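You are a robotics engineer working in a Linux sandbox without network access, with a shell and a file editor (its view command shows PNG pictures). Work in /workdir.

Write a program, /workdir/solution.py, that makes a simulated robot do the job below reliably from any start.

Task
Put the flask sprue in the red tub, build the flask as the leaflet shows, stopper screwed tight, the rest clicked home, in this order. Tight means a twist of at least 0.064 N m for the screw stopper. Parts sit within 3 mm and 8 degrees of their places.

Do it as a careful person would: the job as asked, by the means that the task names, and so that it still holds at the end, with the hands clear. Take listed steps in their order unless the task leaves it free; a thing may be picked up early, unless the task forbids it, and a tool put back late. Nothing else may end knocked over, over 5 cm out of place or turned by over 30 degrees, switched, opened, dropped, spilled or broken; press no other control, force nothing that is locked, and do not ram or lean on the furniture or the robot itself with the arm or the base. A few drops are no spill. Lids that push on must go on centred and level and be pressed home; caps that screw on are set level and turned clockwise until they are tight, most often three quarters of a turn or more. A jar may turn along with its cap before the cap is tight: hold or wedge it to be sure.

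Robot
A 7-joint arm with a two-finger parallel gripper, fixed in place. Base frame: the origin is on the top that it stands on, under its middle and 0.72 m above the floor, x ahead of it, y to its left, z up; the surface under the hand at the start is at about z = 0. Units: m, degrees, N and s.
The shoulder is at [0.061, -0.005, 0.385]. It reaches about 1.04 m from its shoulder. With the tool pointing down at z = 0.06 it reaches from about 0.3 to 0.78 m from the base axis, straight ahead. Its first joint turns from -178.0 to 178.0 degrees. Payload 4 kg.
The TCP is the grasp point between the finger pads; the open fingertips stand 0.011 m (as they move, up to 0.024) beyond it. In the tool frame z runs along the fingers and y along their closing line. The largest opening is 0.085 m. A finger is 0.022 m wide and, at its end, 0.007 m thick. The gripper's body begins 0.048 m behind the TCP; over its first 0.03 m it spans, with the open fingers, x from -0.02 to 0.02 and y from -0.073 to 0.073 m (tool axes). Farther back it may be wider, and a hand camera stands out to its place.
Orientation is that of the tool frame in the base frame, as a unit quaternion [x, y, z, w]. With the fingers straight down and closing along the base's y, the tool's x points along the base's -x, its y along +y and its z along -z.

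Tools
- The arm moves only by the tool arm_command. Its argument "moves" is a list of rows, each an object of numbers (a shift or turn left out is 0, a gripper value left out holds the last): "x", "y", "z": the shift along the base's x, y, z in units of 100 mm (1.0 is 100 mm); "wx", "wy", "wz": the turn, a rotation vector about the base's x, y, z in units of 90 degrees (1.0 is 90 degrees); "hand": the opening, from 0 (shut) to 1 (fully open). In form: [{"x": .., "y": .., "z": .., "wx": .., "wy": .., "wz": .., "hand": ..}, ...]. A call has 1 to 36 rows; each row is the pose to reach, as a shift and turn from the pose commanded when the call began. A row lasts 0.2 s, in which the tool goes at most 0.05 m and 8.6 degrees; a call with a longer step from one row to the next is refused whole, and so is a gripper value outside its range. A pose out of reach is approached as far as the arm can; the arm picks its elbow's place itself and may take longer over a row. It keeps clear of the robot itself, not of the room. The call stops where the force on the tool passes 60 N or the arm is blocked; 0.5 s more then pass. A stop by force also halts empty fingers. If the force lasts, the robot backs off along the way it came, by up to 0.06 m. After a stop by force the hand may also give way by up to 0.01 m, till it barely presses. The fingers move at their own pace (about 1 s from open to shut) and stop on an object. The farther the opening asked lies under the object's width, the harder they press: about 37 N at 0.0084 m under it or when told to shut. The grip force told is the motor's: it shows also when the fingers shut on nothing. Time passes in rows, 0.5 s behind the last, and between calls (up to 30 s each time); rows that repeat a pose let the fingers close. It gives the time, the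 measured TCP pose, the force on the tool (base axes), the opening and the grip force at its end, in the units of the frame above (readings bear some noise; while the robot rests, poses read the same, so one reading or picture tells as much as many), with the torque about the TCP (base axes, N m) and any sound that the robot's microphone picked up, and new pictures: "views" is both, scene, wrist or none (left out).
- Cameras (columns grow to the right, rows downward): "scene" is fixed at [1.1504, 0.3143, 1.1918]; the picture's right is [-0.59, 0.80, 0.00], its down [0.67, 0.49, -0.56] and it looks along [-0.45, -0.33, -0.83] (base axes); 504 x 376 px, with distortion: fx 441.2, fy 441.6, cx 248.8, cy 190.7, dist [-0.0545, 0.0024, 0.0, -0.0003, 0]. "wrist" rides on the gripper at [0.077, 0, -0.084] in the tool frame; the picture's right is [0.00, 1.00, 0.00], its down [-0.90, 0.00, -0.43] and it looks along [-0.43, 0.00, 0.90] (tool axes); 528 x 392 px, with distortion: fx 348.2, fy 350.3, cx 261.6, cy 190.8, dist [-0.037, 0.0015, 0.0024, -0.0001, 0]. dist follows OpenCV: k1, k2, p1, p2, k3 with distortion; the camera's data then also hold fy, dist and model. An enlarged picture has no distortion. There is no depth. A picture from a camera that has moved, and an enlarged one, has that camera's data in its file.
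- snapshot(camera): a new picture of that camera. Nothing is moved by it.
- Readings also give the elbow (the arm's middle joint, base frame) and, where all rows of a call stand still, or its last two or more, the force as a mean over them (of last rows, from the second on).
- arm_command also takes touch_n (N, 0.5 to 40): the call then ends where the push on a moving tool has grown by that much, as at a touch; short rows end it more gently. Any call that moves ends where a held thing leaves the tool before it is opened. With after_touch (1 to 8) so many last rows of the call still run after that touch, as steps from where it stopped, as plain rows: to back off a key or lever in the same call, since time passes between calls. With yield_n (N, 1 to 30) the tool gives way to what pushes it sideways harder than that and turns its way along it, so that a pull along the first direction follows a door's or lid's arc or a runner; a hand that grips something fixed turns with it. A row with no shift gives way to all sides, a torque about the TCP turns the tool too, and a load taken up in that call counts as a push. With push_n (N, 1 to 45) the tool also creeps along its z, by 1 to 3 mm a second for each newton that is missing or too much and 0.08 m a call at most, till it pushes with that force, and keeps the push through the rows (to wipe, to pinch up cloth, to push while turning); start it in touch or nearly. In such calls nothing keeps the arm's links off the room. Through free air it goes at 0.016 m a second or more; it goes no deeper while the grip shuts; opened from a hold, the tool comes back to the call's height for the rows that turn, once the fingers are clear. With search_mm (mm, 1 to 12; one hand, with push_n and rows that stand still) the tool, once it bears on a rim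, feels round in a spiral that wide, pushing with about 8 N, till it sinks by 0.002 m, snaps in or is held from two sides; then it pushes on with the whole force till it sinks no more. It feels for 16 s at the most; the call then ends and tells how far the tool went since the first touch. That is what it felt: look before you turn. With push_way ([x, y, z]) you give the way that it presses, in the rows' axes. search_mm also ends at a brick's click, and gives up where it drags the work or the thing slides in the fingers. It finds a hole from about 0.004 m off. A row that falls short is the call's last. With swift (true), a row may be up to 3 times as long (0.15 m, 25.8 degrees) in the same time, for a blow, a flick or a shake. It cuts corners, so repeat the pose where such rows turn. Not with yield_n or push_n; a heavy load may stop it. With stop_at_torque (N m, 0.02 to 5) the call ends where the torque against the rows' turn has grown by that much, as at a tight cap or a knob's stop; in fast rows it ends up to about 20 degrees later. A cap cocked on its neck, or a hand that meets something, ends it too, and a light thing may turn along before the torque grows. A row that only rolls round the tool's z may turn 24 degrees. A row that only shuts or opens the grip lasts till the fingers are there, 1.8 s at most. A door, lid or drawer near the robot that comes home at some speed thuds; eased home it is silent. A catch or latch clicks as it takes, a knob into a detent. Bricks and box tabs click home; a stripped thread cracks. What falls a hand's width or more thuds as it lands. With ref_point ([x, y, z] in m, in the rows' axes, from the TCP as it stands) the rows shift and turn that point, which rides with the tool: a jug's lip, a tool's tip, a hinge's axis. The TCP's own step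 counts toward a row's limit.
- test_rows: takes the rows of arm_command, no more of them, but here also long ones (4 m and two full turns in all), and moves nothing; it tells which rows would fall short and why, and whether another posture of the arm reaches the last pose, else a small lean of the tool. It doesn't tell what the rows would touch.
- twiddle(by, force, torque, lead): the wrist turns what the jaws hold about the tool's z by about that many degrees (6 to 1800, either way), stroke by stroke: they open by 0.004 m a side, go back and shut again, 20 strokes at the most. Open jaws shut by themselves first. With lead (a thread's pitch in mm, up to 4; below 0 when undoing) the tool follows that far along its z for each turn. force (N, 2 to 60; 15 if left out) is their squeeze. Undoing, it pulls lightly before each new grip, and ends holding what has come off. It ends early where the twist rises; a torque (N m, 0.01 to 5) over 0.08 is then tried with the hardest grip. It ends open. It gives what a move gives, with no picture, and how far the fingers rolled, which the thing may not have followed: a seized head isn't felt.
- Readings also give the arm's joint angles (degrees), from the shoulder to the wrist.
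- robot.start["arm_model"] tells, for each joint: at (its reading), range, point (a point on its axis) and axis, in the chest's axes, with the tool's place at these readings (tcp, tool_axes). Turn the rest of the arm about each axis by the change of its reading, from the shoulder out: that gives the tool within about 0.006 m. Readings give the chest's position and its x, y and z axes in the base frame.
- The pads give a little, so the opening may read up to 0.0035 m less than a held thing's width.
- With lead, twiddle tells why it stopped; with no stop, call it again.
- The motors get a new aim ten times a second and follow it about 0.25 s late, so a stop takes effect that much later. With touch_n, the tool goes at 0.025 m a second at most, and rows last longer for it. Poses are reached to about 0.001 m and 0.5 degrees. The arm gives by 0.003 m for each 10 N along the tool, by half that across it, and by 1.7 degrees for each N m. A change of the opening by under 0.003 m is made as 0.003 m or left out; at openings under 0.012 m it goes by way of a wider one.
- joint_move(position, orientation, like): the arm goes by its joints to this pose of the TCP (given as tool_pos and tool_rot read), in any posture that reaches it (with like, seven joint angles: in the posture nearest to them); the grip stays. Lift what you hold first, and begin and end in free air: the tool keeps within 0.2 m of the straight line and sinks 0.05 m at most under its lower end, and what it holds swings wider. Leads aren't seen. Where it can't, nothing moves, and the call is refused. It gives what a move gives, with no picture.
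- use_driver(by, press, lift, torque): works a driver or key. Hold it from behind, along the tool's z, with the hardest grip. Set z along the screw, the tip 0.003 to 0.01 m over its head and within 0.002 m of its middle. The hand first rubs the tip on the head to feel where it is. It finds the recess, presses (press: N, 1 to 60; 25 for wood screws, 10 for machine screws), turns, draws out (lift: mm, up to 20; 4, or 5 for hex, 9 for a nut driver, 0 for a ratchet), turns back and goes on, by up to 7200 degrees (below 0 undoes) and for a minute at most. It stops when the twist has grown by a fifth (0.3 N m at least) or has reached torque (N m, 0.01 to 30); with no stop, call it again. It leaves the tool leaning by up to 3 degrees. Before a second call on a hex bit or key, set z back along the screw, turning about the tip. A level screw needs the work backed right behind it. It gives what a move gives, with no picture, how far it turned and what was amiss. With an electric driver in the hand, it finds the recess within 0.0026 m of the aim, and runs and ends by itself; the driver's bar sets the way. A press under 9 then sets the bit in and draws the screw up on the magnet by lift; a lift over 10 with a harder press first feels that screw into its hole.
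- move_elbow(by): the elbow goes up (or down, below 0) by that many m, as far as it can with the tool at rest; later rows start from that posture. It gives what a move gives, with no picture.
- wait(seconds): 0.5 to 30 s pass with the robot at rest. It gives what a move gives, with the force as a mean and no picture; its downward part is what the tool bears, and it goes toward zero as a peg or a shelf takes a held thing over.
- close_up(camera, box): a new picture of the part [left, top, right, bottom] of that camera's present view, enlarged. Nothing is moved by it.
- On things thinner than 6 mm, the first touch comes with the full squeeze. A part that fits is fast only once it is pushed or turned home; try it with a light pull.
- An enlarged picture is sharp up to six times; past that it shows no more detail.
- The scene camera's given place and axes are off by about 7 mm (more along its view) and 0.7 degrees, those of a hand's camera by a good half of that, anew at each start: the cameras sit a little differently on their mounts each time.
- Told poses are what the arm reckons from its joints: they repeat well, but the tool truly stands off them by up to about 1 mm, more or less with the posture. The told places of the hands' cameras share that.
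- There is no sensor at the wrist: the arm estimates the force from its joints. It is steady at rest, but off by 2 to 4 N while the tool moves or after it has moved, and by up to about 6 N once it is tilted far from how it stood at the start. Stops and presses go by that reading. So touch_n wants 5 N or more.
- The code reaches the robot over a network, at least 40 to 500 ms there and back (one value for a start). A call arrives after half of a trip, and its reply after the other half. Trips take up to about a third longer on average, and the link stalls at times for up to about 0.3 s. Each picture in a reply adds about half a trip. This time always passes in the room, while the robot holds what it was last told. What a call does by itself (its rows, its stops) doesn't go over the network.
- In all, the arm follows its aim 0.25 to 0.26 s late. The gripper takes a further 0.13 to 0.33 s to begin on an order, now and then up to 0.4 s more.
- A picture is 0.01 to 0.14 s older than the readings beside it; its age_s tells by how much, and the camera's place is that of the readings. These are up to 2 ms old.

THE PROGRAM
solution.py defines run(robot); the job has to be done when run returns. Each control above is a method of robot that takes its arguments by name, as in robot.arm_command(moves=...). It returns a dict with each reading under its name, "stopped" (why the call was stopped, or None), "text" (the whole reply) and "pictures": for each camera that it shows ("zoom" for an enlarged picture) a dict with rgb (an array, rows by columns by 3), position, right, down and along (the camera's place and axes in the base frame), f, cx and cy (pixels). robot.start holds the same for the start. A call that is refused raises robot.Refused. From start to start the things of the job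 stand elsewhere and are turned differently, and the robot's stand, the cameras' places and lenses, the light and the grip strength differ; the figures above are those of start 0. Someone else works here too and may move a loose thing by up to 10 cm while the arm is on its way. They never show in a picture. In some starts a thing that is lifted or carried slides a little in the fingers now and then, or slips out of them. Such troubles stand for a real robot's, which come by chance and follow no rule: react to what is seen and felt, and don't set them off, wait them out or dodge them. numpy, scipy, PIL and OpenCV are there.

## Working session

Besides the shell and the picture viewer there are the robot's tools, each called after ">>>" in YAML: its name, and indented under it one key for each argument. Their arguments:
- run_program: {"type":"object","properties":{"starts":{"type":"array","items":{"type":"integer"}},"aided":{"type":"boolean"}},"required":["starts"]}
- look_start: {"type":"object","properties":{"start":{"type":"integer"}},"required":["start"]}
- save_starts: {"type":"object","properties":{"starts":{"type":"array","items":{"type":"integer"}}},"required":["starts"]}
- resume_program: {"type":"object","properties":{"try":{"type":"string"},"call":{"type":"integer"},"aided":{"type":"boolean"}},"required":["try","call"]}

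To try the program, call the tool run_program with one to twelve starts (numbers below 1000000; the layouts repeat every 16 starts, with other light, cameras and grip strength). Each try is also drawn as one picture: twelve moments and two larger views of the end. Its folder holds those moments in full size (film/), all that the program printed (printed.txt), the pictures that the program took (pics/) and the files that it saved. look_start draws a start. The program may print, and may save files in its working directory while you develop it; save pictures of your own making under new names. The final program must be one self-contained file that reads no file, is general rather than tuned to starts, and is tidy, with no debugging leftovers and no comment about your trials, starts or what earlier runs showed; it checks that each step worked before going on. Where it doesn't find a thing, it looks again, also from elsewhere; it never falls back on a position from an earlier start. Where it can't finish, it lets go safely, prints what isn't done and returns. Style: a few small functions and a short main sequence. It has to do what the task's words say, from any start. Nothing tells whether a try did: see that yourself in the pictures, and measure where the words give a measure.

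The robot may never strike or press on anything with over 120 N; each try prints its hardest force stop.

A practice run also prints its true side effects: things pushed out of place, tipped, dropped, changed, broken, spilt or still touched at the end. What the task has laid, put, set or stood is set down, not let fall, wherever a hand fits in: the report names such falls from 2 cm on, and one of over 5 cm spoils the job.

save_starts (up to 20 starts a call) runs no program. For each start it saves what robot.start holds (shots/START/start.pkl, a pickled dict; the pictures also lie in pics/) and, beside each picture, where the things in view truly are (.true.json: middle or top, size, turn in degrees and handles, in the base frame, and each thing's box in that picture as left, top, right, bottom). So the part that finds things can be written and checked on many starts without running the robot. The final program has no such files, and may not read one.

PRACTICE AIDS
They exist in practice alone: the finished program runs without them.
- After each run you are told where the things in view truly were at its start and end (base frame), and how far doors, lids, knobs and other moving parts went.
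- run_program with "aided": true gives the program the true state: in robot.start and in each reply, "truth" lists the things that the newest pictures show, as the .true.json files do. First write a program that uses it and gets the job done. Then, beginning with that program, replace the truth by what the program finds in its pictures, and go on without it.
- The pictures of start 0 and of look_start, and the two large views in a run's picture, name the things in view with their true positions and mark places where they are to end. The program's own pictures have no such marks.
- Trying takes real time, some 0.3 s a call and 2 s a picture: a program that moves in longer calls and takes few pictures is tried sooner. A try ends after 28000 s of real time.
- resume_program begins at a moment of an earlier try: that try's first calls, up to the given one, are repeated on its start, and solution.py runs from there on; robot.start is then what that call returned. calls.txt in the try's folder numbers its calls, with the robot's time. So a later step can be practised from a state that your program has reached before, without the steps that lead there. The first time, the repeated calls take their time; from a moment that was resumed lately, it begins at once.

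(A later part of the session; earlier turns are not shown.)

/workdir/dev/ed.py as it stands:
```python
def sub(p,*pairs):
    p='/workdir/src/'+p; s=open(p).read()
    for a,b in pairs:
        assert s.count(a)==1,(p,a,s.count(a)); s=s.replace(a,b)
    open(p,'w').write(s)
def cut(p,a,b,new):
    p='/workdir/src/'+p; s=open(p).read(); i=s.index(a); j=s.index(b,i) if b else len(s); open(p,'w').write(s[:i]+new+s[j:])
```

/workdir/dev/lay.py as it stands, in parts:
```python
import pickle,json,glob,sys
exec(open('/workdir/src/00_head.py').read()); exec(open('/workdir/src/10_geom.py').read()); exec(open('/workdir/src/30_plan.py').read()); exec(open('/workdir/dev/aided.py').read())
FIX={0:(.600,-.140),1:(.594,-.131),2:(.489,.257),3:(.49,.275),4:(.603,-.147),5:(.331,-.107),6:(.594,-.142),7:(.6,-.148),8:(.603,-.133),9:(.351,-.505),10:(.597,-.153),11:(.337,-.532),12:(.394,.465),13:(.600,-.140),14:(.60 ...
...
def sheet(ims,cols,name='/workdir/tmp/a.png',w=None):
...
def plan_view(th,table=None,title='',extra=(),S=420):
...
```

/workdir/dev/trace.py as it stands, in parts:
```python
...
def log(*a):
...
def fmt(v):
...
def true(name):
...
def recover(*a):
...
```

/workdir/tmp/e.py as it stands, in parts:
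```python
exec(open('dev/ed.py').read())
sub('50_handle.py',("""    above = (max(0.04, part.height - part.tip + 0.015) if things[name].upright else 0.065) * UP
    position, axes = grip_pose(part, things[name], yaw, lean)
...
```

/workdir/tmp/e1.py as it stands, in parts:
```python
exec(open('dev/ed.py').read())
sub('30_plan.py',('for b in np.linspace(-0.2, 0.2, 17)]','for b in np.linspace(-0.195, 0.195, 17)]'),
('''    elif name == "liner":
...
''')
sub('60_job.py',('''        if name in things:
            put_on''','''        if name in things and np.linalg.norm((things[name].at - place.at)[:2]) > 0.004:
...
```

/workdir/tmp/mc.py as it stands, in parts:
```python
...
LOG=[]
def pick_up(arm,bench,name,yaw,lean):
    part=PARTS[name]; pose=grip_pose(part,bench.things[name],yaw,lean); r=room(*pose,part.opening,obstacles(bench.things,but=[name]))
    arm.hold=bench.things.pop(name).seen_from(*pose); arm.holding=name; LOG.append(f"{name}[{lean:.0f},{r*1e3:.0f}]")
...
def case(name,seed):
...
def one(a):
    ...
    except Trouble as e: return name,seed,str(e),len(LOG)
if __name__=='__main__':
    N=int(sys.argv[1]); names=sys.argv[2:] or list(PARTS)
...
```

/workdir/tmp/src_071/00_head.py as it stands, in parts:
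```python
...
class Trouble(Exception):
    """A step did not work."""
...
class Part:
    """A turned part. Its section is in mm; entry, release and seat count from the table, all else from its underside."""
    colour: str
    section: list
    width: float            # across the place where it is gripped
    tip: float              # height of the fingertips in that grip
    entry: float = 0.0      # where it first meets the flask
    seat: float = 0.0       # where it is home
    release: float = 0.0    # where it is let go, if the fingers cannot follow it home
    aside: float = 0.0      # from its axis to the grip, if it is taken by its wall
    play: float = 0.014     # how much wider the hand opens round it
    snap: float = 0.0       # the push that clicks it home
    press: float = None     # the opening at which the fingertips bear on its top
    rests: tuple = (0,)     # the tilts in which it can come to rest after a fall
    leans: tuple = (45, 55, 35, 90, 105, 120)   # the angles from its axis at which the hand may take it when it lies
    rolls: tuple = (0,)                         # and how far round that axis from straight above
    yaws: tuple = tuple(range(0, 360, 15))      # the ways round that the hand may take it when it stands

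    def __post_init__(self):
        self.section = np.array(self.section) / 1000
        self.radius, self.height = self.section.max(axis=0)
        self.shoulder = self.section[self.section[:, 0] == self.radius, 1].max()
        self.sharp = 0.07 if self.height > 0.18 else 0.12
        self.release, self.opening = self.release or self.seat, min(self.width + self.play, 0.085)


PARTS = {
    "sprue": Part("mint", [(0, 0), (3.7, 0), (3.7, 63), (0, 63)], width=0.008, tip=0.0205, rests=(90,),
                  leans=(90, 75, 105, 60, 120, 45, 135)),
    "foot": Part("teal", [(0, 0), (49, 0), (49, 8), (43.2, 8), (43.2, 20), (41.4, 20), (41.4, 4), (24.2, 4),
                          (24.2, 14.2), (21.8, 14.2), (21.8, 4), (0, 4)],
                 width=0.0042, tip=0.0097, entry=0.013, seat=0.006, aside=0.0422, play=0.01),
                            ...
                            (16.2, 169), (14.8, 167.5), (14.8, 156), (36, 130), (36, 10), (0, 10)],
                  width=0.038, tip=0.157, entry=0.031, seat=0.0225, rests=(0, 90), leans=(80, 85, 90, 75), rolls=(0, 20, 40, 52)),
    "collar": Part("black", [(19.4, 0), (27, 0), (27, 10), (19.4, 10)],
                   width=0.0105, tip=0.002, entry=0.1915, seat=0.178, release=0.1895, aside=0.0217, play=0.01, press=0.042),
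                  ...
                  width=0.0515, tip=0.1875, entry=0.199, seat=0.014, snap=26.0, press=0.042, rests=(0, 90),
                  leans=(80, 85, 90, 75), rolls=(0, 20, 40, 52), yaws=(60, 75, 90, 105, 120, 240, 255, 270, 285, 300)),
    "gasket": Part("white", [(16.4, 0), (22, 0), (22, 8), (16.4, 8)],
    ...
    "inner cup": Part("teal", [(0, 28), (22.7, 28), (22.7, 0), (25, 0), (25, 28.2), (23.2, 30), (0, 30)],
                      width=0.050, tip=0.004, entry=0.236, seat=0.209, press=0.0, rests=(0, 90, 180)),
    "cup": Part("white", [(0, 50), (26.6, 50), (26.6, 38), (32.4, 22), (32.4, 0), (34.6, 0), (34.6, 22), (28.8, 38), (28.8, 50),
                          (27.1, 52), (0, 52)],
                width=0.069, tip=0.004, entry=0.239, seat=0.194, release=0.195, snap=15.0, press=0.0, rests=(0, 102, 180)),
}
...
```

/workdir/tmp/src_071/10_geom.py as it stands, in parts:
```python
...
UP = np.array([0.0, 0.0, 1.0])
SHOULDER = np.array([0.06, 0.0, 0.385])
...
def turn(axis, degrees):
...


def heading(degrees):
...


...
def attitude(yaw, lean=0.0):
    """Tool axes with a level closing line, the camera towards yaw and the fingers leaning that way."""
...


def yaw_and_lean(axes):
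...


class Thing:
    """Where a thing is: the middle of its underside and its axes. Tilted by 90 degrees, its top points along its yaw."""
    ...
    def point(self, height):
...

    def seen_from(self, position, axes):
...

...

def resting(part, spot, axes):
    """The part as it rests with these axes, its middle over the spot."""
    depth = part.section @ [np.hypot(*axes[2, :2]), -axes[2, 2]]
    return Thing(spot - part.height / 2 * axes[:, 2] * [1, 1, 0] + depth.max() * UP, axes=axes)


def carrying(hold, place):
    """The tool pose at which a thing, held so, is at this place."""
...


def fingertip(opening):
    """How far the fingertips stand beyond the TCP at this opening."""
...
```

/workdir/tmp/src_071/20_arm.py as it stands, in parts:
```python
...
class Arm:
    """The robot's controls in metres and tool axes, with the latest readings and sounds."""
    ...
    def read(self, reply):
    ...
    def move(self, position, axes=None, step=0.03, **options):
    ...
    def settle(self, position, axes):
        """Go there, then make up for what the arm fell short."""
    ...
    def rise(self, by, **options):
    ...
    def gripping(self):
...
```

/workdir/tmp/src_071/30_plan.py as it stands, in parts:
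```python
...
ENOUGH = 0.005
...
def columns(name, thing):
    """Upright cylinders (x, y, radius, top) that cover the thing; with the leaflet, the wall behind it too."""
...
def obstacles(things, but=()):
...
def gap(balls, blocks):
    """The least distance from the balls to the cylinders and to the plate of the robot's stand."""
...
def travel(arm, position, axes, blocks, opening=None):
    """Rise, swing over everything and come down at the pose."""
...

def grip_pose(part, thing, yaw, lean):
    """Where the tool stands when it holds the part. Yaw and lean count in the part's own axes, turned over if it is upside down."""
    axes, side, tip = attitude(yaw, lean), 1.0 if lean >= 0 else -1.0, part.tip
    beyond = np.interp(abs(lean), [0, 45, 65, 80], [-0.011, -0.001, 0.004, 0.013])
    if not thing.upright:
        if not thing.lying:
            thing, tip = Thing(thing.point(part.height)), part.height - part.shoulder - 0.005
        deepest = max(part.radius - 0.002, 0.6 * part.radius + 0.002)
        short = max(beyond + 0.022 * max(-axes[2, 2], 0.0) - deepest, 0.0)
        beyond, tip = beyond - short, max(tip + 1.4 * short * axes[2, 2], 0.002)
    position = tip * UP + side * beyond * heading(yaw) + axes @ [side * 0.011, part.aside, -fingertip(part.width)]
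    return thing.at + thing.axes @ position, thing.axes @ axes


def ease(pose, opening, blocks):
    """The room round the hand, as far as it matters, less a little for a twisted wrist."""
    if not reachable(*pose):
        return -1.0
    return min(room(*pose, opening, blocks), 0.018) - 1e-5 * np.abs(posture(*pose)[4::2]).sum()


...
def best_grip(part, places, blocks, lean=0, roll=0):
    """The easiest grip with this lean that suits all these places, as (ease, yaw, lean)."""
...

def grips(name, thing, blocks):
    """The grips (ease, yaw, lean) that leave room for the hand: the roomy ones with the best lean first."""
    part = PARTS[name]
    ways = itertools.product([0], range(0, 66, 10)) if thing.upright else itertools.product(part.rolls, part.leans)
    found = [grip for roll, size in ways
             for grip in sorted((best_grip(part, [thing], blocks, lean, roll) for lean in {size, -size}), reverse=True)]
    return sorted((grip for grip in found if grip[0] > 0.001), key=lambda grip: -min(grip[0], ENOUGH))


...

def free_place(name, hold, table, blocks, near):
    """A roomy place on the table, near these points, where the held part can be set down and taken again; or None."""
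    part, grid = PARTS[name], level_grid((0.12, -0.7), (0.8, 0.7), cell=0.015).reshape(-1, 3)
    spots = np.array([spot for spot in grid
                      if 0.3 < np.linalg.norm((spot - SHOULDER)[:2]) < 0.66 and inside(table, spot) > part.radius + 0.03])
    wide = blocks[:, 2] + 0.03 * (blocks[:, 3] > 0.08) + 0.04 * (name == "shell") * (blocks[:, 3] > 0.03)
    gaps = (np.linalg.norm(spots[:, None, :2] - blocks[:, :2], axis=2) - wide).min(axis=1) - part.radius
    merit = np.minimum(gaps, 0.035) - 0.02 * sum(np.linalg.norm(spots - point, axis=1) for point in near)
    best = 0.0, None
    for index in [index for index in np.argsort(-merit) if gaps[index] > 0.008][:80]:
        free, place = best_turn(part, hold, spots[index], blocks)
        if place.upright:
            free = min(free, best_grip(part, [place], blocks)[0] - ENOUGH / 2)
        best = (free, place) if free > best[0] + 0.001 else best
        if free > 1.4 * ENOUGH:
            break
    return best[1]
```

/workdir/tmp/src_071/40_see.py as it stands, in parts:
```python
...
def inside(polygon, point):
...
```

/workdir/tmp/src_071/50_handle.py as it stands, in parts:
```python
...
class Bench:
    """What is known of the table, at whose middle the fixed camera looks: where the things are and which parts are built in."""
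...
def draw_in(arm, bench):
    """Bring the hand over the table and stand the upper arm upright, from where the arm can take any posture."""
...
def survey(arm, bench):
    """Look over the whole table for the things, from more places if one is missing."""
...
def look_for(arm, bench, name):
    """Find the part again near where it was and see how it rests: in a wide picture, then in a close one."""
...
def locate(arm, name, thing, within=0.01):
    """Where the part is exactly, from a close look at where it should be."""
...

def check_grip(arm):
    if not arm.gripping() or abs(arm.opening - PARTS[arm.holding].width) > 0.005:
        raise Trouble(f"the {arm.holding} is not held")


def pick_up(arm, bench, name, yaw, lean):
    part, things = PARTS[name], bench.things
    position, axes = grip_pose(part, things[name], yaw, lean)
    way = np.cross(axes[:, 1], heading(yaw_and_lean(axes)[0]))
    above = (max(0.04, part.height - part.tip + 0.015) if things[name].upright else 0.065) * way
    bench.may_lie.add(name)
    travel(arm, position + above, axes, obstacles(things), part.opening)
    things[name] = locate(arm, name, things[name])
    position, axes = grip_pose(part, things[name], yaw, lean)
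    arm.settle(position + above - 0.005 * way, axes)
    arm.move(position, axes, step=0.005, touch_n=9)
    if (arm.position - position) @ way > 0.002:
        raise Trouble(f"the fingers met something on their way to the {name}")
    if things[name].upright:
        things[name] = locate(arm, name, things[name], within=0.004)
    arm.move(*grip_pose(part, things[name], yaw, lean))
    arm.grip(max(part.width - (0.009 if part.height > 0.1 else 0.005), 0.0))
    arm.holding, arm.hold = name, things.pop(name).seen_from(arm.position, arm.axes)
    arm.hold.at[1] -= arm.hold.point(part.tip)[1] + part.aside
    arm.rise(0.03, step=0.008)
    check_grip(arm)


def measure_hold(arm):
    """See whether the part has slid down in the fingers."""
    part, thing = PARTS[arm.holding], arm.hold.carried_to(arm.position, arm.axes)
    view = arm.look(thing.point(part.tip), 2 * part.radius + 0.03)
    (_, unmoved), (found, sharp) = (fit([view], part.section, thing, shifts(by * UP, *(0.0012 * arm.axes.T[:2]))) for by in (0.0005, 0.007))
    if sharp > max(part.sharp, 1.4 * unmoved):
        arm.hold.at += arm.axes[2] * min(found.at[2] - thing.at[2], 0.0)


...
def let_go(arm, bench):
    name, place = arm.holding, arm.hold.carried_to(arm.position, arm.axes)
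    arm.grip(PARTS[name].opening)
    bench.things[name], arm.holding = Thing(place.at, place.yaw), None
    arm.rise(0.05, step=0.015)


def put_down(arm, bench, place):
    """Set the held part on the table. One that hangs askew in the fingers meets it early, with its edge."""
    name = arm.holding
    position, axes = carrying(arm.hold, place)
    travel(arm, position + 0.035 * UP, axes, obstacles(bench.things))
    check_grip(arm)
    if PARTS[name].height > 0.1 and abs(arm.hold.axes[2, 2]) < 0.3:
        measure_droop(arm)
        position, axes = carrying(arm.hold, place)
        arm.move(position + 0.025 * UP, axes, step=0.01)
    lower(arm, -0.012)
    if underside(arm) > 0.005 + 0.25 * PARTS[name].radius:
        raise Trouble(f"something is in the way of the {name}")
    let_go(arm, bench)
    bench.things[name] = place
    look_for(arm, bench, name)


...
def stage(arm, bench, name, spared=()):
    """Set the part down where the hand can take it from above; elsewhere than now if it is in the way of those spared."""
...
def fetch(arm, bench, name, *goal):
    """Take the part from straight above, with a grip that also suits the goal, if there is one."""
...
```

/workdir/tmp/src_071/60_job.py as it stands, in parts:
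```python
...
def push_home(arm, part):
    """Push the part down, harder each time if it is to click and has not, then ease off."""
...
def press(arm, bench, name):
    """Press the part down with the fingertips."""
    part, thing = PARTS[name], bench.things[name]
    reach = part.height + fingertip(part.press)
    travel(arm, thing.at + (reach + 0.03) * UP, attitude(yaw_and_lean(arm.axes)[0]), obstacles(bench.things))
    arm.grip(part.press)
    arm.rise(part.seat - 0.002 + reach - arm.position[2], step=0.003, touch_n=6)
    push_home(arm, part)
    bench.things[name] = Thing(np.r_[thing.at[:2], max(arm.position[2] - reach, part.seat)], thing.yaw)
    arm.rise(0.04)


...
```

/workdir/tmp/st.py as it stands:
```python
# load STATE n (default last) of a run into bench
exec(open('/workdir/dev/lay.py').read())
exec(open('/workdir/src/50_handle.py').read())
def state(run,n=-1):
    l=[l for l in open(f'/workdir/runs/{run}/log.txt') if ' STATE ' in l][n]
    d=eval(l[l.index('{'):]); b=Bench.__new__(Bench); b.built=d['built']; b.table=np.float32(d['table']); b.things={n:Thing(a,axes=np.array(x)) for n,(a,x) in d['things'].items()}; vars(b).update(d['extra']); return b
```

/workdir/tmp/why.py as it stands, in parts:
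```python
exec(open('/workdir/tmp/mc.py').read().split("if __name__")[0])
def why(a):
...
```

```bash
cd /workdir && python - <<'E'
exec(open('dev/ed.py').read())
sub('00_head.py',
('''    yaws: tuple = tuple(range(0, 360, 15))      # the ways''','''    skews: tuple = (20, 40, 60, 90)             # how far askew it may be grabbed when it lies, just to move it
    yaws: tuple = tuple(range(0, 360, 15))      # the ways'''),
('''                  leans=(90, 75, 105, 60, 120, 45, 135)),''','''                  leans=(90, 75, 105, 60, 120, 45, 135), skews=(20, 40)),'''),
('''rests=(0, 90), leans=(80, 85, 90, 75), rolls=(0, 20, 40, 52)),''','''rests=(0, 90),
                  leans=(80, 85, 90, 75), rolls=(0, 20, 40, 52), skews=(0,)),'''),
('''rolls=(0, 20, 40, 52), yaws=''','''rolls=(0, 20, 40, 52), skews=(), yaws='''),
('''seat=0.209, press=0.0, rests=(0, 90, 180)),''','''seat=0.209, press=0.0, rests=(0, 90, 180), rolls=(0, 20), skews=(20, 40)),'''),
('''rests=(0, 102, 180)),''','''rests=(0, 102, 180),
                rolls=(0, 20), skews=()),'''))
sub('10_geom.py',
('''def resting(part, spot, axes):
    """The part as it rests with these axes, its middle over the spot."""
    depth = part.section @ [np.hypot(*axes[2, :2]), -axes[2, 2]]
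    return Thing(spot - part.height / 2 * axes[:, 2] * [1, 1, 0] + depth.max() * UP, axes=axes)
''','''def extent(part, axes, way):
    """How far the part, turned so, reaches this way from its middle."""
    along = way @ axes
    return (part.section @ [np.hypot(*along[:2]), along[2]]).max() - part.height / 2 * along[2]


def resting(part, spot, axes):
    """The part as it rests with these axes, its middle over the spot."""
    return Thing(spot + extent(part, axes, -UP) * UP - part.height / 2 * axes[:, 2], axes=axes)
'''))
cut('30_plan.py','def grip_pose(','def ease(','''def grip_pose(part, thing, yaw, lean, span=None):
    """Where the tool stands when it holds the part. Yaw and lean count in the part's own axes, turned over if it is upside down.

    With a span they count in the base frame, for a grab round the middle of a lying part that is so wide between the fingers.
    """
    axes, side, tip = attitude(yaw, lean), 1.0 if lean >= 0 else -1.0, part.tip
    beyond, middle = np.interp(abs(lean), [0, 45, 65, 80], [-0.011, -0.001, 0.004, 0.013]), thing.point(part.height / 2)
    if span:
        thing, tip = Thing(middle * [1, 1, 0]), max(middle[2] - min(part.radius - 0.002, 0.02), 0.002)
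    elif not thing.upright:
        if not thing.lying:
            thing, tip = Thing(thing.point(part.height)), part.height - part.shoulder - 0.005
        deepest = max(part.radius - 0.002, 0.6 * part.radius + 0.002)
        short = max(beyond + 0.022 * max(-axes[2, 2], 0.0) - deepest, 0.0)
        beyond, tip = beyond - short, max(tip + 1.4 * short * axes[2, 2], 0.002)
    position = tip * UP + side * beyond * heading(yaw) + axes @ [side * 0.011, part.aside, -fingertip(part.width)]
    return thing.at + thing.axes @ position, thing.axes @ axes


def opening_for(part, span=None):
    return min((span or part.width) + part.play, 0.085)


''')
cut('30_plan.py','def grips(','def free_place(','''def best_grab(part, thing, blocks, skew):
    """The easiest grab round the middle of a lying part with the fingers so far askew, as (ease, yaw, lean, span)."""
    spans = {yaw: 2 * max(extent(part, thing.axes, heading(yaw + by)) for by in (90, -90))
             for yaw in thing.yaw + np.array([skew, -skew, 180 + skew, 180 - skew])}
    return max((ease(grip_pose(part, thing, yaw, lean, span), opening_for(part, span), blocks) - 1e-5 * abs(lean), yaw, lean, span)
               for yaw, span in spans.items() for lean in range(-60, 61, 15))


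def grips(name, thing, blocks):
    """The grips that leave room for the hand: the roomy ones with the best lean first, the grabs after them."""
    part = PARTS[name]
    ways = itertools.product([0], range(0, 66, 10)) if thing.upright else itertools.product(part.rolls, part.leans)
    found = [grip for roll, size in ways
             for grip in sorted((best_grip(part, [thing], blocks, lean, roll) for lean in {size, -size}), reverse=True)]
    found += [best_grab(part, thing, blocks, skew) for skew in part.skews if thing.lying]
    return sorted((grip for grip in found if grip[0] > 0.001), key=lambda grip: -min(grip[0], ENOUGH))


def best_turn(part, hold, spot, blocks):
    """The easiest way to have the held part stand at this spot, as (ease, place).

    A part that is not held by its top can only be laid down, such that the hand can take it again from there.
    """
    def free(place):
        least = ease(carrying(hold, place), part.opening, blocks)
        if place.lying and least > 0:
            balls = np.array([(*place.point(share * part.height), part.radius) for share in (0.1, 0.3, 0.5, 0.7, 0.9)])
            least = min(least, gap(balls, blocks), max(best_grip(part, [place], blocks, by * part.leans[0])[0] for by in (1, -1)))
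        return least, place

    across, aside, along = hold.axes[:, 2]
    stands = abs(aside) < 0.1 and (np.linalg.norm(hold.point(part.tip)) < 0.04 if part.height > 0.1 else along < -0.3)
    axes = np.eye(3) if stands else attitude(0, np.degrees(np.arctan(along / across)) if abs(across) > 0.2 else 0) @ hold.axes
    return max((free(resting(part, spot, turn(UP, yaw) @ axes)) for yaw in range(0, 360, 15)), key=lambda pair: pair[0])


''')
cut('50_handle.py','def check_grip(','def measure_hold(','''def check_grip(arm):
    if not arm.gripping():
        raise Trouble(f"the {arm.holding} is not held")


def pick_up(arm, bench, name, yaw, lean, span=None):
    part, things, grip = PARTS[name], bench.things, (yaw, lean, span)
    position, axes = grip_pose(part, things[name], *grip)
    way = np.cross(axes[:, 1], heading(yaw_and_lean(axes)[0]))
    above = (max(0.04, part.height - part.tip + 0.015) if things[name].upright else max(0.065, 2.2 * part.radius * bool(span))) * way
    bench.may_lie.add(name)
    travel(arm, position + above, axes, obstacles(things), opening_for(part, span))
    things[name] = locate(arm, name, things[name])
    position, axes = grip_pose(part, things[name], *grip)
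    arm.settle(position + above - 0.005 * way, axes)
    arm.move(position, axes, step=0.005, touch_n=9)
    if (arm.position - position) @ way > 0.002:
        raise Trouble(f"the fingers met something on their way to the {name}")
    if things[name].upright:
        things[name] = locate(arm, name, things[name], within=0.004)
    arm.move(*grip_pose(part, things[name], *grip))
    arm.grip(max((min(part.width, part.height) if span else part.width) - (0.009 if part.height > 0.1 else 0.005), 0.0))
    arm.holding, arm.hold = name, things.pop(name).seen_from(arm.position, arm.axes)
    arm.hold.at[1] -= arm.hold.point(part.height / 2 if span else part.tip)[1] + part.aside
    arm.rise(0.03, step=0.008)
    check_grip(arm)
    if not span and abs(arm.opening - part.width) > 0.005:
        raise Trouble(f"the {name} is not held right")


''')
sub('50_handle.py',('''    arm.grip(PARTS[name].opening)
''','''    arm.grip(max(PARTS[name].opening, opening_for(PARTS[name], arm.opening - 0.004)))
'''),('''    if PARTS[name].height > 0.1 and abs(arm.hold.axes[2, 2]) < 0.3:''','''    if place.upright and abs(arm.hold.axes[2, 2]) < 0.3:'''))
sub('60_job.py',('''    arm.rise(part.seat - 0.002 + reach - arm.position[2], step=0.003, touch_n=6)
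    push_home(arm, part)
''','''    arm.rise(part.seat - 0.006 + reach - arm.position[2], step=0.003, touch_n=6)
    if arm.stopped:
        push_home(arm, part)
'''))
E
sed -i 's/def pick_up(arm,bench,name,yaw,lean):/def pick_up(arm,bench,name,yaw,lean,span=None):/; s/grip_pose(part,bench.things\[name\],yaw,lean)/grip_pose(part,bench.things[name],yaw,lean,span)/' tmp/mc.py
(timeout 570 python tmp/mc.py 64 cushion liner strainer stopper spring button "inner cup" cup sprue > tmp/mc_after.txt; cat tmp/mc_after.txt)
```

```text
cushion 64 bad 0 {} [] mean picks 2.0
liner 64 bad 3 {'the hand cannot get at the liner': 3} [17, 29, 45] mean picks 2.1
strainer 64 bad 2 {'the hand cannot get at the strainer': 2} [4, 6] mean picks 2.2
stopper 60 bad 2 {'the hand cannot get at the stopper': 2} [27, 41] mean picks 2.1
spring 60 bad 1 {'the hand cannot get at the spring': 1} [28] mean picks 1.9
button 52 bad 3 {'the hand cannot get at the button': 3} [6, 19, 37] mean picks 1.9
inner cup 52 bad 3 {'the hand cannot get at the inner cup': 3} [33, 41, 43] mean picks 1.9
cup 52 bad 0 {} [] mean picks 2.2
sprue 64 bad 24 {'the hand cannot get at the sprue': 10, 'there is no free place for the shell': 14} [0, 2, 3, 4, 6, 12, 13, 14, 18, 20, 25, 26, 27, 28] mean picks 0.8
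```

```bash
cd /workdir && cat > tmp/mcp.py <<'E'
import sys
args=sys.argv[1:]; src=open('/workdir/tmp/mc.py').read().split("if __name__")[0]; exec(src)
ims=[]
for a in args:
    name,seeds=a.split(':')
    for s in map(int,seeds.split(',')):
        b,run=case(name,s); t=b.things[name]; th=dict(b.things)
        for n in b.built[:-1]:
            if n not in('shell','liner'): th.pop(n,None)
        im=plan_view(th,b.table,'',extra=[t.point(PARTS[name].height*k) for k in (0.5,0.75,1,1.3)],S=700)
        c=(int((t.at[0]+.3)*700),int((.95-t.at[1])*700)); im=cv2.copyMakeBorder(im,200,200,200,200,0,value=(255,255,255))[c[1]:c[1]+400,c[0]:c[0]+400].copy()
        cv2.putText(im,f"{name} {s} t{np.degrees(np.arccos(t.axes[2,2])):.0f} r{np.hypot(*(t.at-SHOULDER)[:2]):.2f} "+one((name,s))[2][:12],(5,20),0,.6,(0,0,0),2); ims.append(im)
sheet(ims,6,w=300)
E
python tmp/mcp.py strainer:4,6 stopper:27,41 button:6,19,37 "inner cup:33,41,43" liner:17,29 sprue:0,2,3,4,6,12
```

```text
(no output)
```

View /workdir/tmp/a.png

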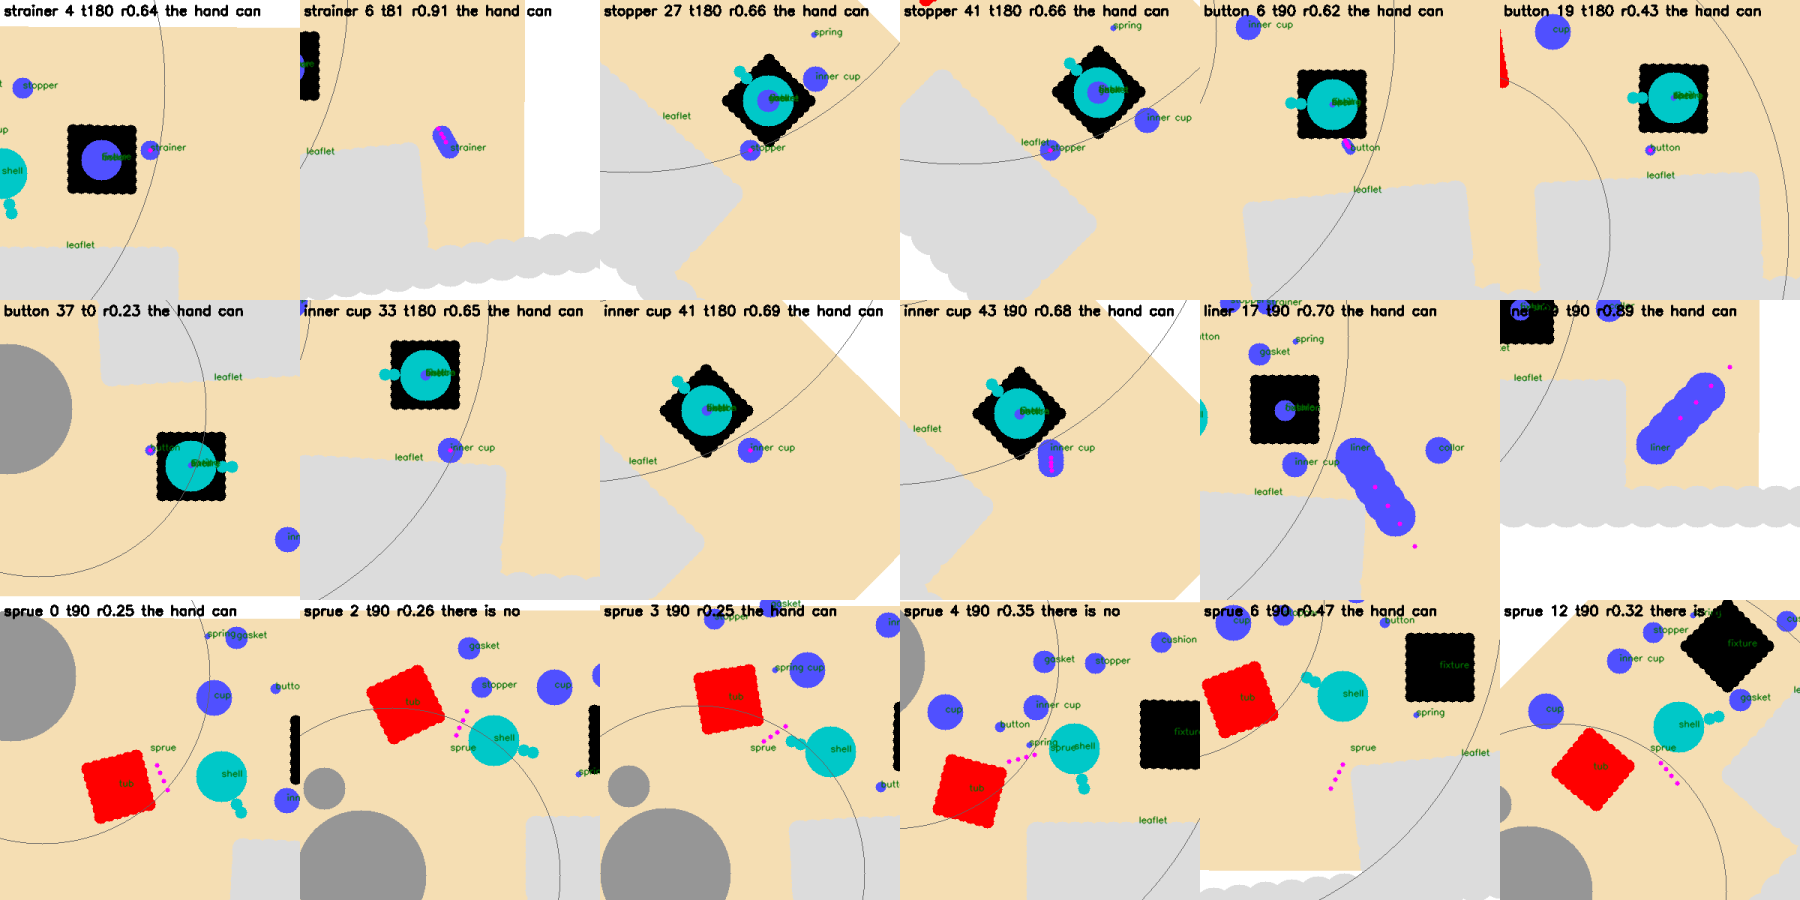

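```bash
cd /workdir && python - <<'E'
exec(open('dev/ed.py').read())
sub('30_plan.py',
('''    ways = itertools.product([0], range(0, 66, 10)) if thing.upright else itertools.product(part.rolls, part.leans)
    found = [grip for roll, size in ways
''','''    leans = part.leans if thing.lying else range(0, 66, 10) if thing.upright else (45, 55, 35, 20, 10, 0)
    found = [grip for roll, size in itertools.product(part.rolls if thing.lying else [0], leans)
'''),
('''    A part that is not held by its top can only be laid down, such that the hand can take it again from there.''',
'''    A part that is not held by its top can only be put on its side or its head, such that the hand can take it again.'''),
('''        if place.lying and least > 0:''','''        if least > 0 and not place.upright:'''),
('''    stands = abs(aside) < 0.1 and (np.linalg.norm(hold.point(part.tip)) < 0.04 if part.height > 0.1 else along < -0.3)
    axes = np.eye(3) if stands else attitude(0, np.degrees(np.arctan(along / across)) if abs(across) > 0.2 else 0) @ hold.axes
''','''    if abs(aside) < 0.1 and (np.linalg.norm(hold.point(part.tip)) < 0.04 if part.height > 0.1 else along < -0.3):
        axes = np.eye(3)
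    elif along > 0.9:
        axes = turn([1, 0, 0], 180)
    else:
        axes = attitude(0, np.degrees(np.arctan(along / across)) if abs(across) > 0.2 else 0) @ hold.axes
'''))
E
cat > tmp/grab.py <<'E'
def spill(arm,bench,name,rng):
    part=PARTS[name]; fetch(arm,bench,name); blocks=obstacles(bench.things); best=None
    for _ in range(6000):
        spot=np.array([rng.uniform(.1,.8),rng.uniform(-.7,.7),0])
        if not .36<np.hypot(*(spot-SHOULDER)[:2])<.74 or inside(bench.table,spot)<.1: continue
        ax=attitude(rng.uniform(0,360),(85 if name=='liner' else 70))@arm.hold.axes
        place=resting(part,spot,ax); own=np.array(columns(name,place))
        if (np.linalg.norm(own[:,None,:2]-blocks[:,:2],axis=2)-own[:,2:3]-blocks[:,2]).min()<.03: continue
        p,a=carrying(arm.hold,place)
        for up in (.01,.02,.03):
            if ease((p+up*UP,a),part.opening,blocks)>.002: best=place,p+up*UP,a; break
        if best: break
    if not best: raise Trouble('probe: no place')
    place,p,a=best; travel(arm,p+.04*UP,a,blocks); arm.move(p,a,step=.01,touch_n=8); arm.grip(min(.085,part.opening+.01)); arm.holding=None; arm.rise(.06)
    bench.things[name]=place; bench.may_lie.add(name); look_for(arm,bench,name)
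_grips=grips; FORCE={}
def grips(name,thing,blocks):
    if name in FORCE:
        if thing.lying: g=[best_grab(PARTS[name],thing,blocks,FORCE[name])]
        else: g=[max(best_grip(PARTS[name],[thing],blocks,l) for l in (20,-20))]
        return [x for x in g if x[0]>.001]
    return _grips(name,thing,blocks)
def forced(arm,bench,name,skew):
    FORCE[name]=skew; log('FORCED',name,skew,fmt(bench.things[name]),true(name))
    try: stage(arm,bench,name)
    finally: FORCE.clear()
def RESUME(robot):
    arm,bench=Arm(robot),Bench(robot); draw_in(arm,bench); survey(arm,bench); rng=np.random.default_rng(int(arm.lens['rgb'].astype(int).sum()))
    def tryit(f,*a,**k):
        try: f(arm,bench,*a,**k); return True
        except (Trouble,KeyError) as e: log('FAILED',f.__name__,a[:1],e); recover(arm,bench)
    for name in rng.choice(['liner','liner','stopper','strainer','cushion','spring','button','inner cup','strainer'],3,replace=False).tolist():
        if name in bench.things and tryit(spill,name,rng) and not bench.things[name].upright:
            for skew in rng.permutation(PARTS[name].skews)[:2].tolist():
                if bench.things[name].upright or not tryit(forced,name,skew): break
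            if name in bench.things and tryit(stage,name): log('DONE',name,true(name))
E
./build.sh dev/trace.py tmp/grab.py; (timeout 400 python tmp/mc.py 48 strainer stopper button "inner cup")
```

```text
strainer 48 bad 1 {'the hand cannot get at the strainer': 1} [6] mean picks 2.2
stopper 45 bad 0 {} [] mean picks 2.2
button 39 bad 2 {'the hand cannot get at the button': 2} [6, 37] mean picks 1.9
inner cup 39 bad 1 {'the hand cannot get at the inner cup': 1} [43] mean picks 2.0
```

>>> run_program:
  starts: [3,6,11,13,19,22,27,29]
  aided: true

```text
start 3: the program ran to its end; ended at 458 s after 228 calls; force stops 0; side effects: none; picture: runs/072_start3/film.png
truly, at the start (base frame, m): flask sprue middle [0.315, 0.23, 0.216], turned 165.0 degrees; red tub top [0.122, 0.333, 0.004], turned -172.0 degrees; flask foot middle [0.889, 0.233, 0.01], turned -28.0 degrees; liner cushion middle [0.612, 0.166, 0.01], turned -38.0 degrees; steel liner middle [0.665, 0.277, 0.085], turned 26.0 degrees; rubber collar middle [0.761, 0.139, 0.005], turned 116.0 degrees; tea strainer middle [0.752, 0.385, 0.019], turned -53.0 degrees; stopper spring middle [0.208, 0.386, 0.01], turned 33.0 degrees; inner cup middle [0.425, 0.472, 0.015], turned 139.0 degrees; small flask shell middle [0.298, 0.234, 0.098], turned 165.0 degrees; neck gasket middle [0.2, 0.507, 0.004], turned 56.0 degrees; screw stopper middle [0.091, 0.483, 0.013], turned 146.0 degrees; pouring button middle [0.41, 0.163, 0.008], turned -16.0 degrees; flask cup middle [0.269, 0.387, 0.026], turned 94.0 degrees; leaflet middle [0.453, 0.011, 0.133], turned -178.0 degrees
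truly, at the end (base frame, m): flask sprue middle [0.315, 0.23, 0.216], turned 165.0 degrees; red tub top [0.122, 0.333, 0.004], turned -172.0 degrees; flask foot middle [0.889, 0.233, 0.01], turned -28.0 degrees; liner cushion middle [0.612, 0.166, 0.01], turned -38.0 degrees; steel liner middle [0.665, 0.277, 0.085], turned 26.0 degrees; rubber collar middle [0.761, 0.139, 0.005], turned 116.0 degrees; tea strainer middle [0.752, 0.385, 0.019], turned -53.0 degrees; stopper spring middle [0.208, 0.386, 0.01], turned 33.0 degrees; inner cup middle [0.57, 0.397, 0.015], turned -85.0 degrees; small flask shell middle [0.298, 0.234, 0.098], turned 165.0 degrees; neck gasket middle [0.2, 0.507, 0.004], turned 56.0 degrees; screw stopper middle [0.427, 0.422, 0.013], turned 129.0 degrees; pouring button middle [0.531, 0.432, 0.008], turned -93.0 degrees; flask cup middle [0.269, 0.387, 0.026], turned 94.0 degrees; red tub middle [0.122, 0.333, 0.023], turned -172.0 degrees; leaflet middle [0.453, 0.011, 0.133], turned -178.0 degrees

start 6: the program ran to its end; ended at 505 s after 291 calls; force stops 1, the hardest at 60 N; side effects: none; picture: runs/072_start6/film.png
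truly, at the start (base frame, m): flask sprue middle [0.415, -0.195, 0.216], turned 153.0 degrees; flask foot middle [0.795, 0.014, 0.01], turned -160.0 degrees; liner cushion middle [0.743, -0.242, 0.01], turned -44.0 degrees; steel liner middle [0.753, -0.136, 0.085], turned 143.0 degrees; rubber collar middle [0.982, -0.031, 0.005], turned -163.0 degrees; tea strainer middle [0.998, -0.171, 0.019], turned -11.0 degrees; stopper spring middle [0.555, -0.231, 0.01], turned -26.0 degrees; inner cup middle [0.44, 0.005, 0.015], turned 80.0 degrees; small flask shell middle [0.4, -0.187, 0.098], turned 153.0 degrees; neck gasket middle [0.556, 0.017, 0.004], turned -48.0 degrees; screw stopper middle [0.304, -0.042, 0.013], turned 43.0 degrees; pouring button middle [0.496, -0.056, 0.008], turned 176.0 degrees; flask cup middle [0.207, -0.056, 0.026], turned -8.0 degrees
truly, at the end (base frame, m): flask sprue middle [0.415, -0.195, 0.216], turned 153.0 degrees; red tub top [0.221, -0.203, 0.004], turned -159.0 degrees; flask foot middle [0.795, 0.014, 0.01], turned -160.0 degrees; liner cushion middle [0.743, -0.242, 0.01], turned -44.0 degrees; steel liner middle [0.753, -0.136, 0.085], turned 143.0 degrees; rubber collar middle [0.982, -0.031, 0.005], turned -163.0 degrees; tea strainer middle [0.36, -0.325, 0.019], turned 82.0 degrees; stopper spring middle [0.555, -0.231, 0.01], turned -26.0 degrees; inner cup middle [0.44, 0.005, 0.015], turned 80.0 degrees; small flask shell middle [0.4, -0.187, 0.098], turned 153.0 degrees; neck gasket middle [0.556, 0.017, 0.004], turned -48.0 degrees; screw stopper middle [0.209, -0.399, 0.013], turned -17.0 degrees; pouring button middle [0.67, -0.147, 0.011], turned 90.0 degrees; flask cup middle [0.207, -0.056, 0.026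], turned -8.0 degrees; red tub middle [0.221, -0.203, 0.023], turned -159.0 degrees; leaflet middle [0.65, -0.406, 0.133], turned -175.0 degrees

start 11: the program ran to its end; ended at 489 s after 275 calls; force stops 0; side effects: none; picture: runs/072_start11/film.png
truly, at the start (base frame, m): flask sprue middle [0.159, -0.425, 0.216], turned 114.0 degrees; red tub top [0.054, -0.229, 0.004], turned 149.0 degrees; flask foot middle [0.546, -0.505, 0.01], turned -62.0 degrees; liner cushion middle [0.277, -0.454, 0.01], turned -21.0 degrees; steel liner middle [0.679, -0.594, 0.085], turned -150.0 degrees; rubber collar middle [0.446, -0.637, 0.005], turned -5.0 degrees; tea strainer middle [0.553, -0.703, 0.019], turned -128.0 degrees; stopper spring middle [0.412, -0.398, 0.01], turned -150.0 degrees; inner cup middle [0.414, -0.482, 0.015], turned -59.0 degrees; small flask shell middle [0.151, -0.409, 0.098], turned 114.0 degrees; neck gasket middle [0.347, -0.375, 0.004], turned 51.0 degrees; screw stopper middle [0.234, -0.596, 0.013], turned -97.0 degrees; pouring button middle [0.37, -0.316, 0.008], turned -95.0 degrees; flask cup middle [0.274, -0.259, 0.026], turned -85.0 degrees; leaflet middle [0.056, -0.629, 0.133], turned 137.0 degrees
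truly, at the end (base frame, m): flask sprue middle [0.159, -0.425, 0.216], turned 114.0 degrees; flask foot middle [0.546, -0.505, 0.01], turned -62.0 degrees; liner cushion middle [0.269, -0.355, 0.01], turned 69.0 degrees; steel liner middle [0.48, -0.431, 0.085], turned -150.0 degrees; rubber collar middle [0.446, -0.637, 0.005], turned -5.0 degrees; tea strainer middle [0.553, -0.703, 0.019], turned -128.0 degrees; stopper spring middle [0.412, -0.398, 0.01], turned -150.0 degrees; inner cup middle [0.414, -0.482, 0.015], turned -59.0 degrees; small flask shell middle [0.151, -0.409, 0.098], turned 114.0 degrees; neck gasket middle [0.347, -0.375, 0.004], turned 51.0 degrees; screw stopper middle [0.234, -0.596, 0.013], turned -97.0 degrees; pouring button middle [0.403, -0.325, 0.011], turned 104.0 degrees; flask cup middle [0.322, -0.276, 0.026], turned -88.0 degrees; red tub middle [0.054, -0.229, 0.023], turned 149.0 degrees

start 13: the program ran to its end; ended at 603 s after 295 calls; force stops 0; side effects: none; picture: runs/072_start13/film.png
truly, at the start (base frame, m): flask sprue middle [0.402, -0.177, 0.216], turned 165.0 degrees; flask foot middle [0.594, 0.056, 0.01], turned 74.0 degrees; liner cushion middle [0.466, -0.024, 0.01], turned 95.0 degrees; steel liner middle [0.905, -0.339, 0.085], turned 174.0 degrees; rubber collar middle [0.771, -0.139, 0.005], turned -66.0 degrees; tea strainer middle [0.943, -0.014, 0.019], turned 125.0 degrees; inner cup middle [0.303, 0.047, 0.015], turned -159.0 degrees; small flask shell middle [0.385, -0.173, 0.098], turned 165.0 degrees; neck gasket middle [0.524, -0.219, 0.004], turned 52.0 degrees; screw stopper middle [0.691, -0.058, 0.013], turned -33.0 degrees; pouring button middle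 [0.546, -0.057, 0.008], turned -121.0 degrees; flask cup middle [0.362, -0.041, 0.026], turned -175.0 degrees
truly, at the end (base frame, m): flask sprue middle [0.402, -0.177, 0.216], turned 165.0 degrees; flask foot middle [0.594, 0.056, 0.01], turned 74.0 degrees; liner cushion middle [0.466, -0.024, 0.01], turned 95.0 degrees; steel liner middle [0.905, -0.339, 0.085], turned 174.0 degrees; rubber collar middle [0.771, -0.139, 0.005], turned -66.0 degrees; tea strainer middle [0.704, 0.02, 0.019], turned -166.0 degrees; inner cup middle [0.303, 0.047, 0.015], turned -159.0 degrees; small flask shell middle [0.385, -0.173, 0.098], turned 165.0 degrees; neck gasket middle [0.524, -0.219, 0.004], turned 52.0 degrees; screw stopper middle [0.309, -0.342, 0.019], turned -88.0 degrees; pouring button middle [0.546, -0.057, 0.008], turned -121.0 degrees; flask cup middle [0.362, -0.041, 0.026], turned -175.0 degrees; red tub middle [0.231, -0.195, 0.023], turned 180.0 degrees; leaflet middle [0.588, -0.375, 0.133], turned -178.0 degrees

start 19: the program ran to its end; ended at 328 s after 181 calls; force stops 0; side effects: none; picture: runs/072_start19/film.png
truly, at the start (base frame, m): flask sprue middle [0.315, 0.23, 0.216], turned 165.0 degrees; red tub top [0.122, 0.333, 0.004], turned -172.0 degrees; flask foot middle [0.889, 0.233, 0.01], turned -28.0 degrees; liner cushion middle [0.612, 0.166, 0.01], turned -38.0 degrees; steel liner middle [0.665, 0.277, 0.085], turned 26.0 degrees; rubber collar middle [0.761, 0.139, 0.005], turned 116.0 degrees; tea strainer middle [0.752, 0.385, 0.019], turned -53.0 degrees; stopper spring middle [0.208, 0.386, 0.01], turned 33.0 degrees; inner cup middle [0.425, 0.472, 0.015], turned 139.0 degrees;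 small flask shell middle [0.298, 0.234, 0.098], turned 165.0 degrees; neck gasket middle [0.2, 0.507, 0.004], turned 56.0 degrees; screw stopper middle [0.091, 0.483, 0.013], turned 146.0 degrees; pouring button middle [0.41, 0.163, 0.008], turned -16.0 degrees; flask cup middle [0.269, 0.387, 0.026], turned 94.0 degrees; leaflet middle [0.453, 0.011, 0.133], turned -178.0 degrees
truly, at the end (base frame, m): flask sprue middle [0.315, 0.23, 0.216], turned 165.0 degrees; red tub top [0.122, 0.333, 0.004], turned -172.0 degrees; flask foot middle [0.889, 0.233, 0.01], turned -28.0 degrees; liner cushion middle [0.612, 0.166, 0.01], turned -38.0 degrees; steel liner middle [0.659, 0.26, 0.085], turned 26.0 degrees; rubber collar middle [0.761, 0.139, 0.005], turned 116.0 degrees; tea strainer middle [0.671, 0.413, 0.019], turned -38.0 degrees; stopper spring middle [0.405, 0.347, 0.006], turned 14.0 degrees; inner cup middle [0.425, 0.472, 0.015], turned 139.0 degrees; small flask shell middle [0.298, 0.234, 0.098], turned 165.0 degrees; neck gasket middle [0.2, 0.507, 0.004], turned 56.0 degrees; screw stopper middle [0.091, 0.483, 0.013], turned 146.0 degrees; pouring button middle [0.41, 0.163, 0.008], turned -16.0 degrees; flask cup middle [0.269, 0.387, 0.026], turned 94.0 degrees; leaflet middle [0.453, 0.011, 0.133], turned -178.0 degrees

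start 22: the program ran to its end; ended at 490 s after 250 calls; force stops 0; side effects: none; picture: runs/072_start22/film.png
truly, at the start (base frame, m): flask sprue middle [0.415, -0.195, 0.216], turned 153.0 degrees; red tub top [0.221, -0.203, 0.004], turned -159.0 degrees; flask foot middle [0.795, 0.014, 0.01], turned -160.0 degrees; liner cushion middle [0.743, -0.242, 0.01], turned -44.0 degrees; steel liner middle [0.753, -0.136, 0.085], turned 143.0 degrees; rubber collar middle [0.982, -0.031, 0.005], turned -163.0 degrees; tea strainer middle [0.998, -0.171, 0.019], turned -11.0 degrees; stopper spring middle [0.555, -0.231, 0.01], turned -26.0 degrees; inner cup middle [0.44, 0.005, 0.015], turned 80.0 degrees; small flask shell middle [0.4, -0.187, 0.098], turned 153.0 degrees; neck gasket middle [0.556, 0.017, 0.004], turned -48.0 degrees; screw stopper middle [0.304, -0.042, 0.013], turned 43.0 degrees; pouring button middle [0.496, -0.056, 0.008], turned 176.0 degrees; flask cup middle [0.207, -0.056, 0.026], turned -8.0 degrees; red tub middle [0.221, -0.203, 0.023], turned -159.0 degrees
truly, at the end (base frame, m): flask sprue middle [0.415, -0.195, 0.216], turned 153.0 degrees; red tub top [0.221, -0.203, 0.004], turned -159.0 degrees; flask foot middle [0.795, 0.014, 0.01], turned -160.0 degrees; liner cushion middle [0.743, -0.242, 0.01], turned -44.0 degrees; steel liner middle [0.201, -0.36, 0.085], turned 79.0 degrees; rubber collar middle [0.982, -0.031, 0.005], turned -163.0 degrees; tea strainer middle [0.998, -0.171, 0.019], turned -11.0 degrees; stopper spring middle [0.555, -0.231, 0.01], turned -26.0 degrees; inner cup middle [0.44, 0.005, 0.015], turned 80.0 degrees; small flask shell middle [0.4, -0.187, 0.098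], turned 153.0 degrees; neck gasket middle [0.556, 0.017, 0.004], turned -48.0 degrees; screw stopper middle [0.304, -0.042, 0.013], turned 43.0 degrees; pouring button middle [0.493, 0.068, 0.011], turned -45.0 degrees; flask cup middle [0.207, -0.056, 0.026], turned -8.0 degrees; red tub middle [0.221, -0.203, 0.023], turned -159.0 degrees

start 27: the program ran to its end; ended at 477 s after 218 calls; force stops 0; side effects: none; picture: runs/072_start27/film.png
truly, at the start (base frame, m): flask sprue middle [0.159, -0.425, 0.216], turned 114.0 degrees; red tub top [0.054, -0.229, 0.004], turned 149.0 degrees; flask foot middle [0.546, -0.505, 0.01], turned -62.0 degrees; liner cushion middle [0.277, -0.454, 0.01], turned -21.0 degrees; steel liner middle [0.679, -0.594, 0.085], turned -150.0 degrees; rubber collar middle [0.446, -0.637, 0.005], turned -5.0 degrees; tea strainer middle [0.553, -0.703, 0.019], turned -128.0 degrees; stopper spring middle [0.412, -0.398, 0.01], turned -150.0 degrees; inner cup middle [0.414, -0.482, 0.015], turned -59.0 degrees; small flask shell middle [0.151, -0.409, 0.098], turned 114.0 degrees; neck gasket middle [0.347, -0.375, 0.004], turned 51.0 degrees; screw stopper middle [0.234, -0.596, 0.013], turned -97.0 degrees; pouring button middle [0.37, -0.316, 0.008], turned -95.0 degrees; flask cup middle [0.274, -0.259, 0.026], turned -85.0 degrees
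truly, at the end (base frame, m): flask sprue middle [0.159, -0.425, 0.216], turned 114.0 degrees; red tub top [0.054, -0.229, 0.004], turned 149.0 degrees; flask foot middle [0.546, -0.505, 0.01], turned -62.0 degrees; liner cushion middle [0.277, -0.454, 0.01], turned -21.0 degrees; steel liner middle [0.679, -0.594, 0.085], turned -150.0 degrees; rubber collar middle [0.446, -0.637, 0.005], turned -5.0 degrees; tea strainer middle [0.553, -0.703, 0.019], turned -128.0 degrees; stopper spring middle [0.412, -0.398, 0.01], turned -150.0 degrees; inner cup middle [0.48, -0.415, 0.015], turned 31.0 degrees; small flask shell middle [0.151, -0.409, 0.098], turned 114.0 degrees; neck gasket middle [0.347, -0.375, 0.004], turned 51.0 degrees; screw stopper middle [0.307, -0.708, 0.013], turned 73.0 degrees; pouring button middle [0.405, -0.323, 0.011], turned -91.0 degrees; flask cup middle [0.274, -0.259, 0.026], turned -85.0 degrees; leaflet middle [0.056, -0.629, 0.133], turned 137.0 degrees

start 29: the program ran to its end; ended at 456 s after 245 calls; force stops 0; side effects: none; picture: runs/072_start29/film.png
truly, at the start (base frame, m): flask sprue middle [0.402, -0.177, 0.216], turned 165.0 degrees; flask foot middle [0.594, 0.056, 0.01], turned 74.0 degrees; liner cushion middle [0.466, -0.024, 0.01], turned 95.0 degrees; steel liner middle [0.905, -0.339, 0.085], turned 174.0 degrees; rubber collar middle [0.771, -0.139, 0.005], turned -66.0 degrees; tea strainer middle [0.943, -0.014, 0.019], turned 125.0 degrees; stopper spring middle [0.172, -0.03, 0.01], turned 23.0 degrees; inner cup middle [0.303, 0.047, 0.015], turned -159.0 degrees; small flask shell middle [0.385, -0.173, 0.098], turned 165.0 degrees; neck gasket middle [0.524, -0.219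, 0.004], turned 52.0 degrees; screw stopper middle [0.691, -0.058, 0.013], turned -33.0 degrees; pouring button middle [0.546, -0.057, 0.008], turned -121.0 degrees; flask cup middle [0.362, -0.041, 0.026], turned -175.0 degrees
truly, at the end (base frame, m): flask sprue middle [0.402, -0.177, 0.216], turned 165.0 degrees; red tub top [0.231, -0.195, 0.004], turned 180.0 degrees; flask foot middle [0.594, 0.056, 0.01], turned 74.0 degrees; liner cushion middle [0.268, -0.406, 0.02], turned 56.0 degrees; steel liner middle [0.479, -0.024, 0.085], turned -141.0 degrees; rubber collar middle [0.771, -0.139, 0.005], turned -66.0 degrees; tea strainer middle [0.943, -0.014, 0.019], turned 125.0 degrees; stopper spring middle [0.172, -0.03, 0.01], turned 23.0 degrees; inner cup middle [0.303, 0.047, 0.015], turned -159.0 degrees; small flask shell middle [0.385, -0.173, 0.098], turned 165.0 degrees; neck gasket middle [0.524, -0.219, 0.004], turned 52.0 degrees; screw stopper middle [0.691, -0.058, 0.013], turned -33.0 degrees; pouring button middle [0.285, -0.325, 0.008], turned 130.0 degrees; flask cup middle [0.362, -0.041, 0.026], turned -175.0 degrees; leaflet middle [0.588, -0.375, 0.133], turned -178.0 degrees; red tub middle [0.231, -0.195, 0.023], turned 180.0 degrees
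```

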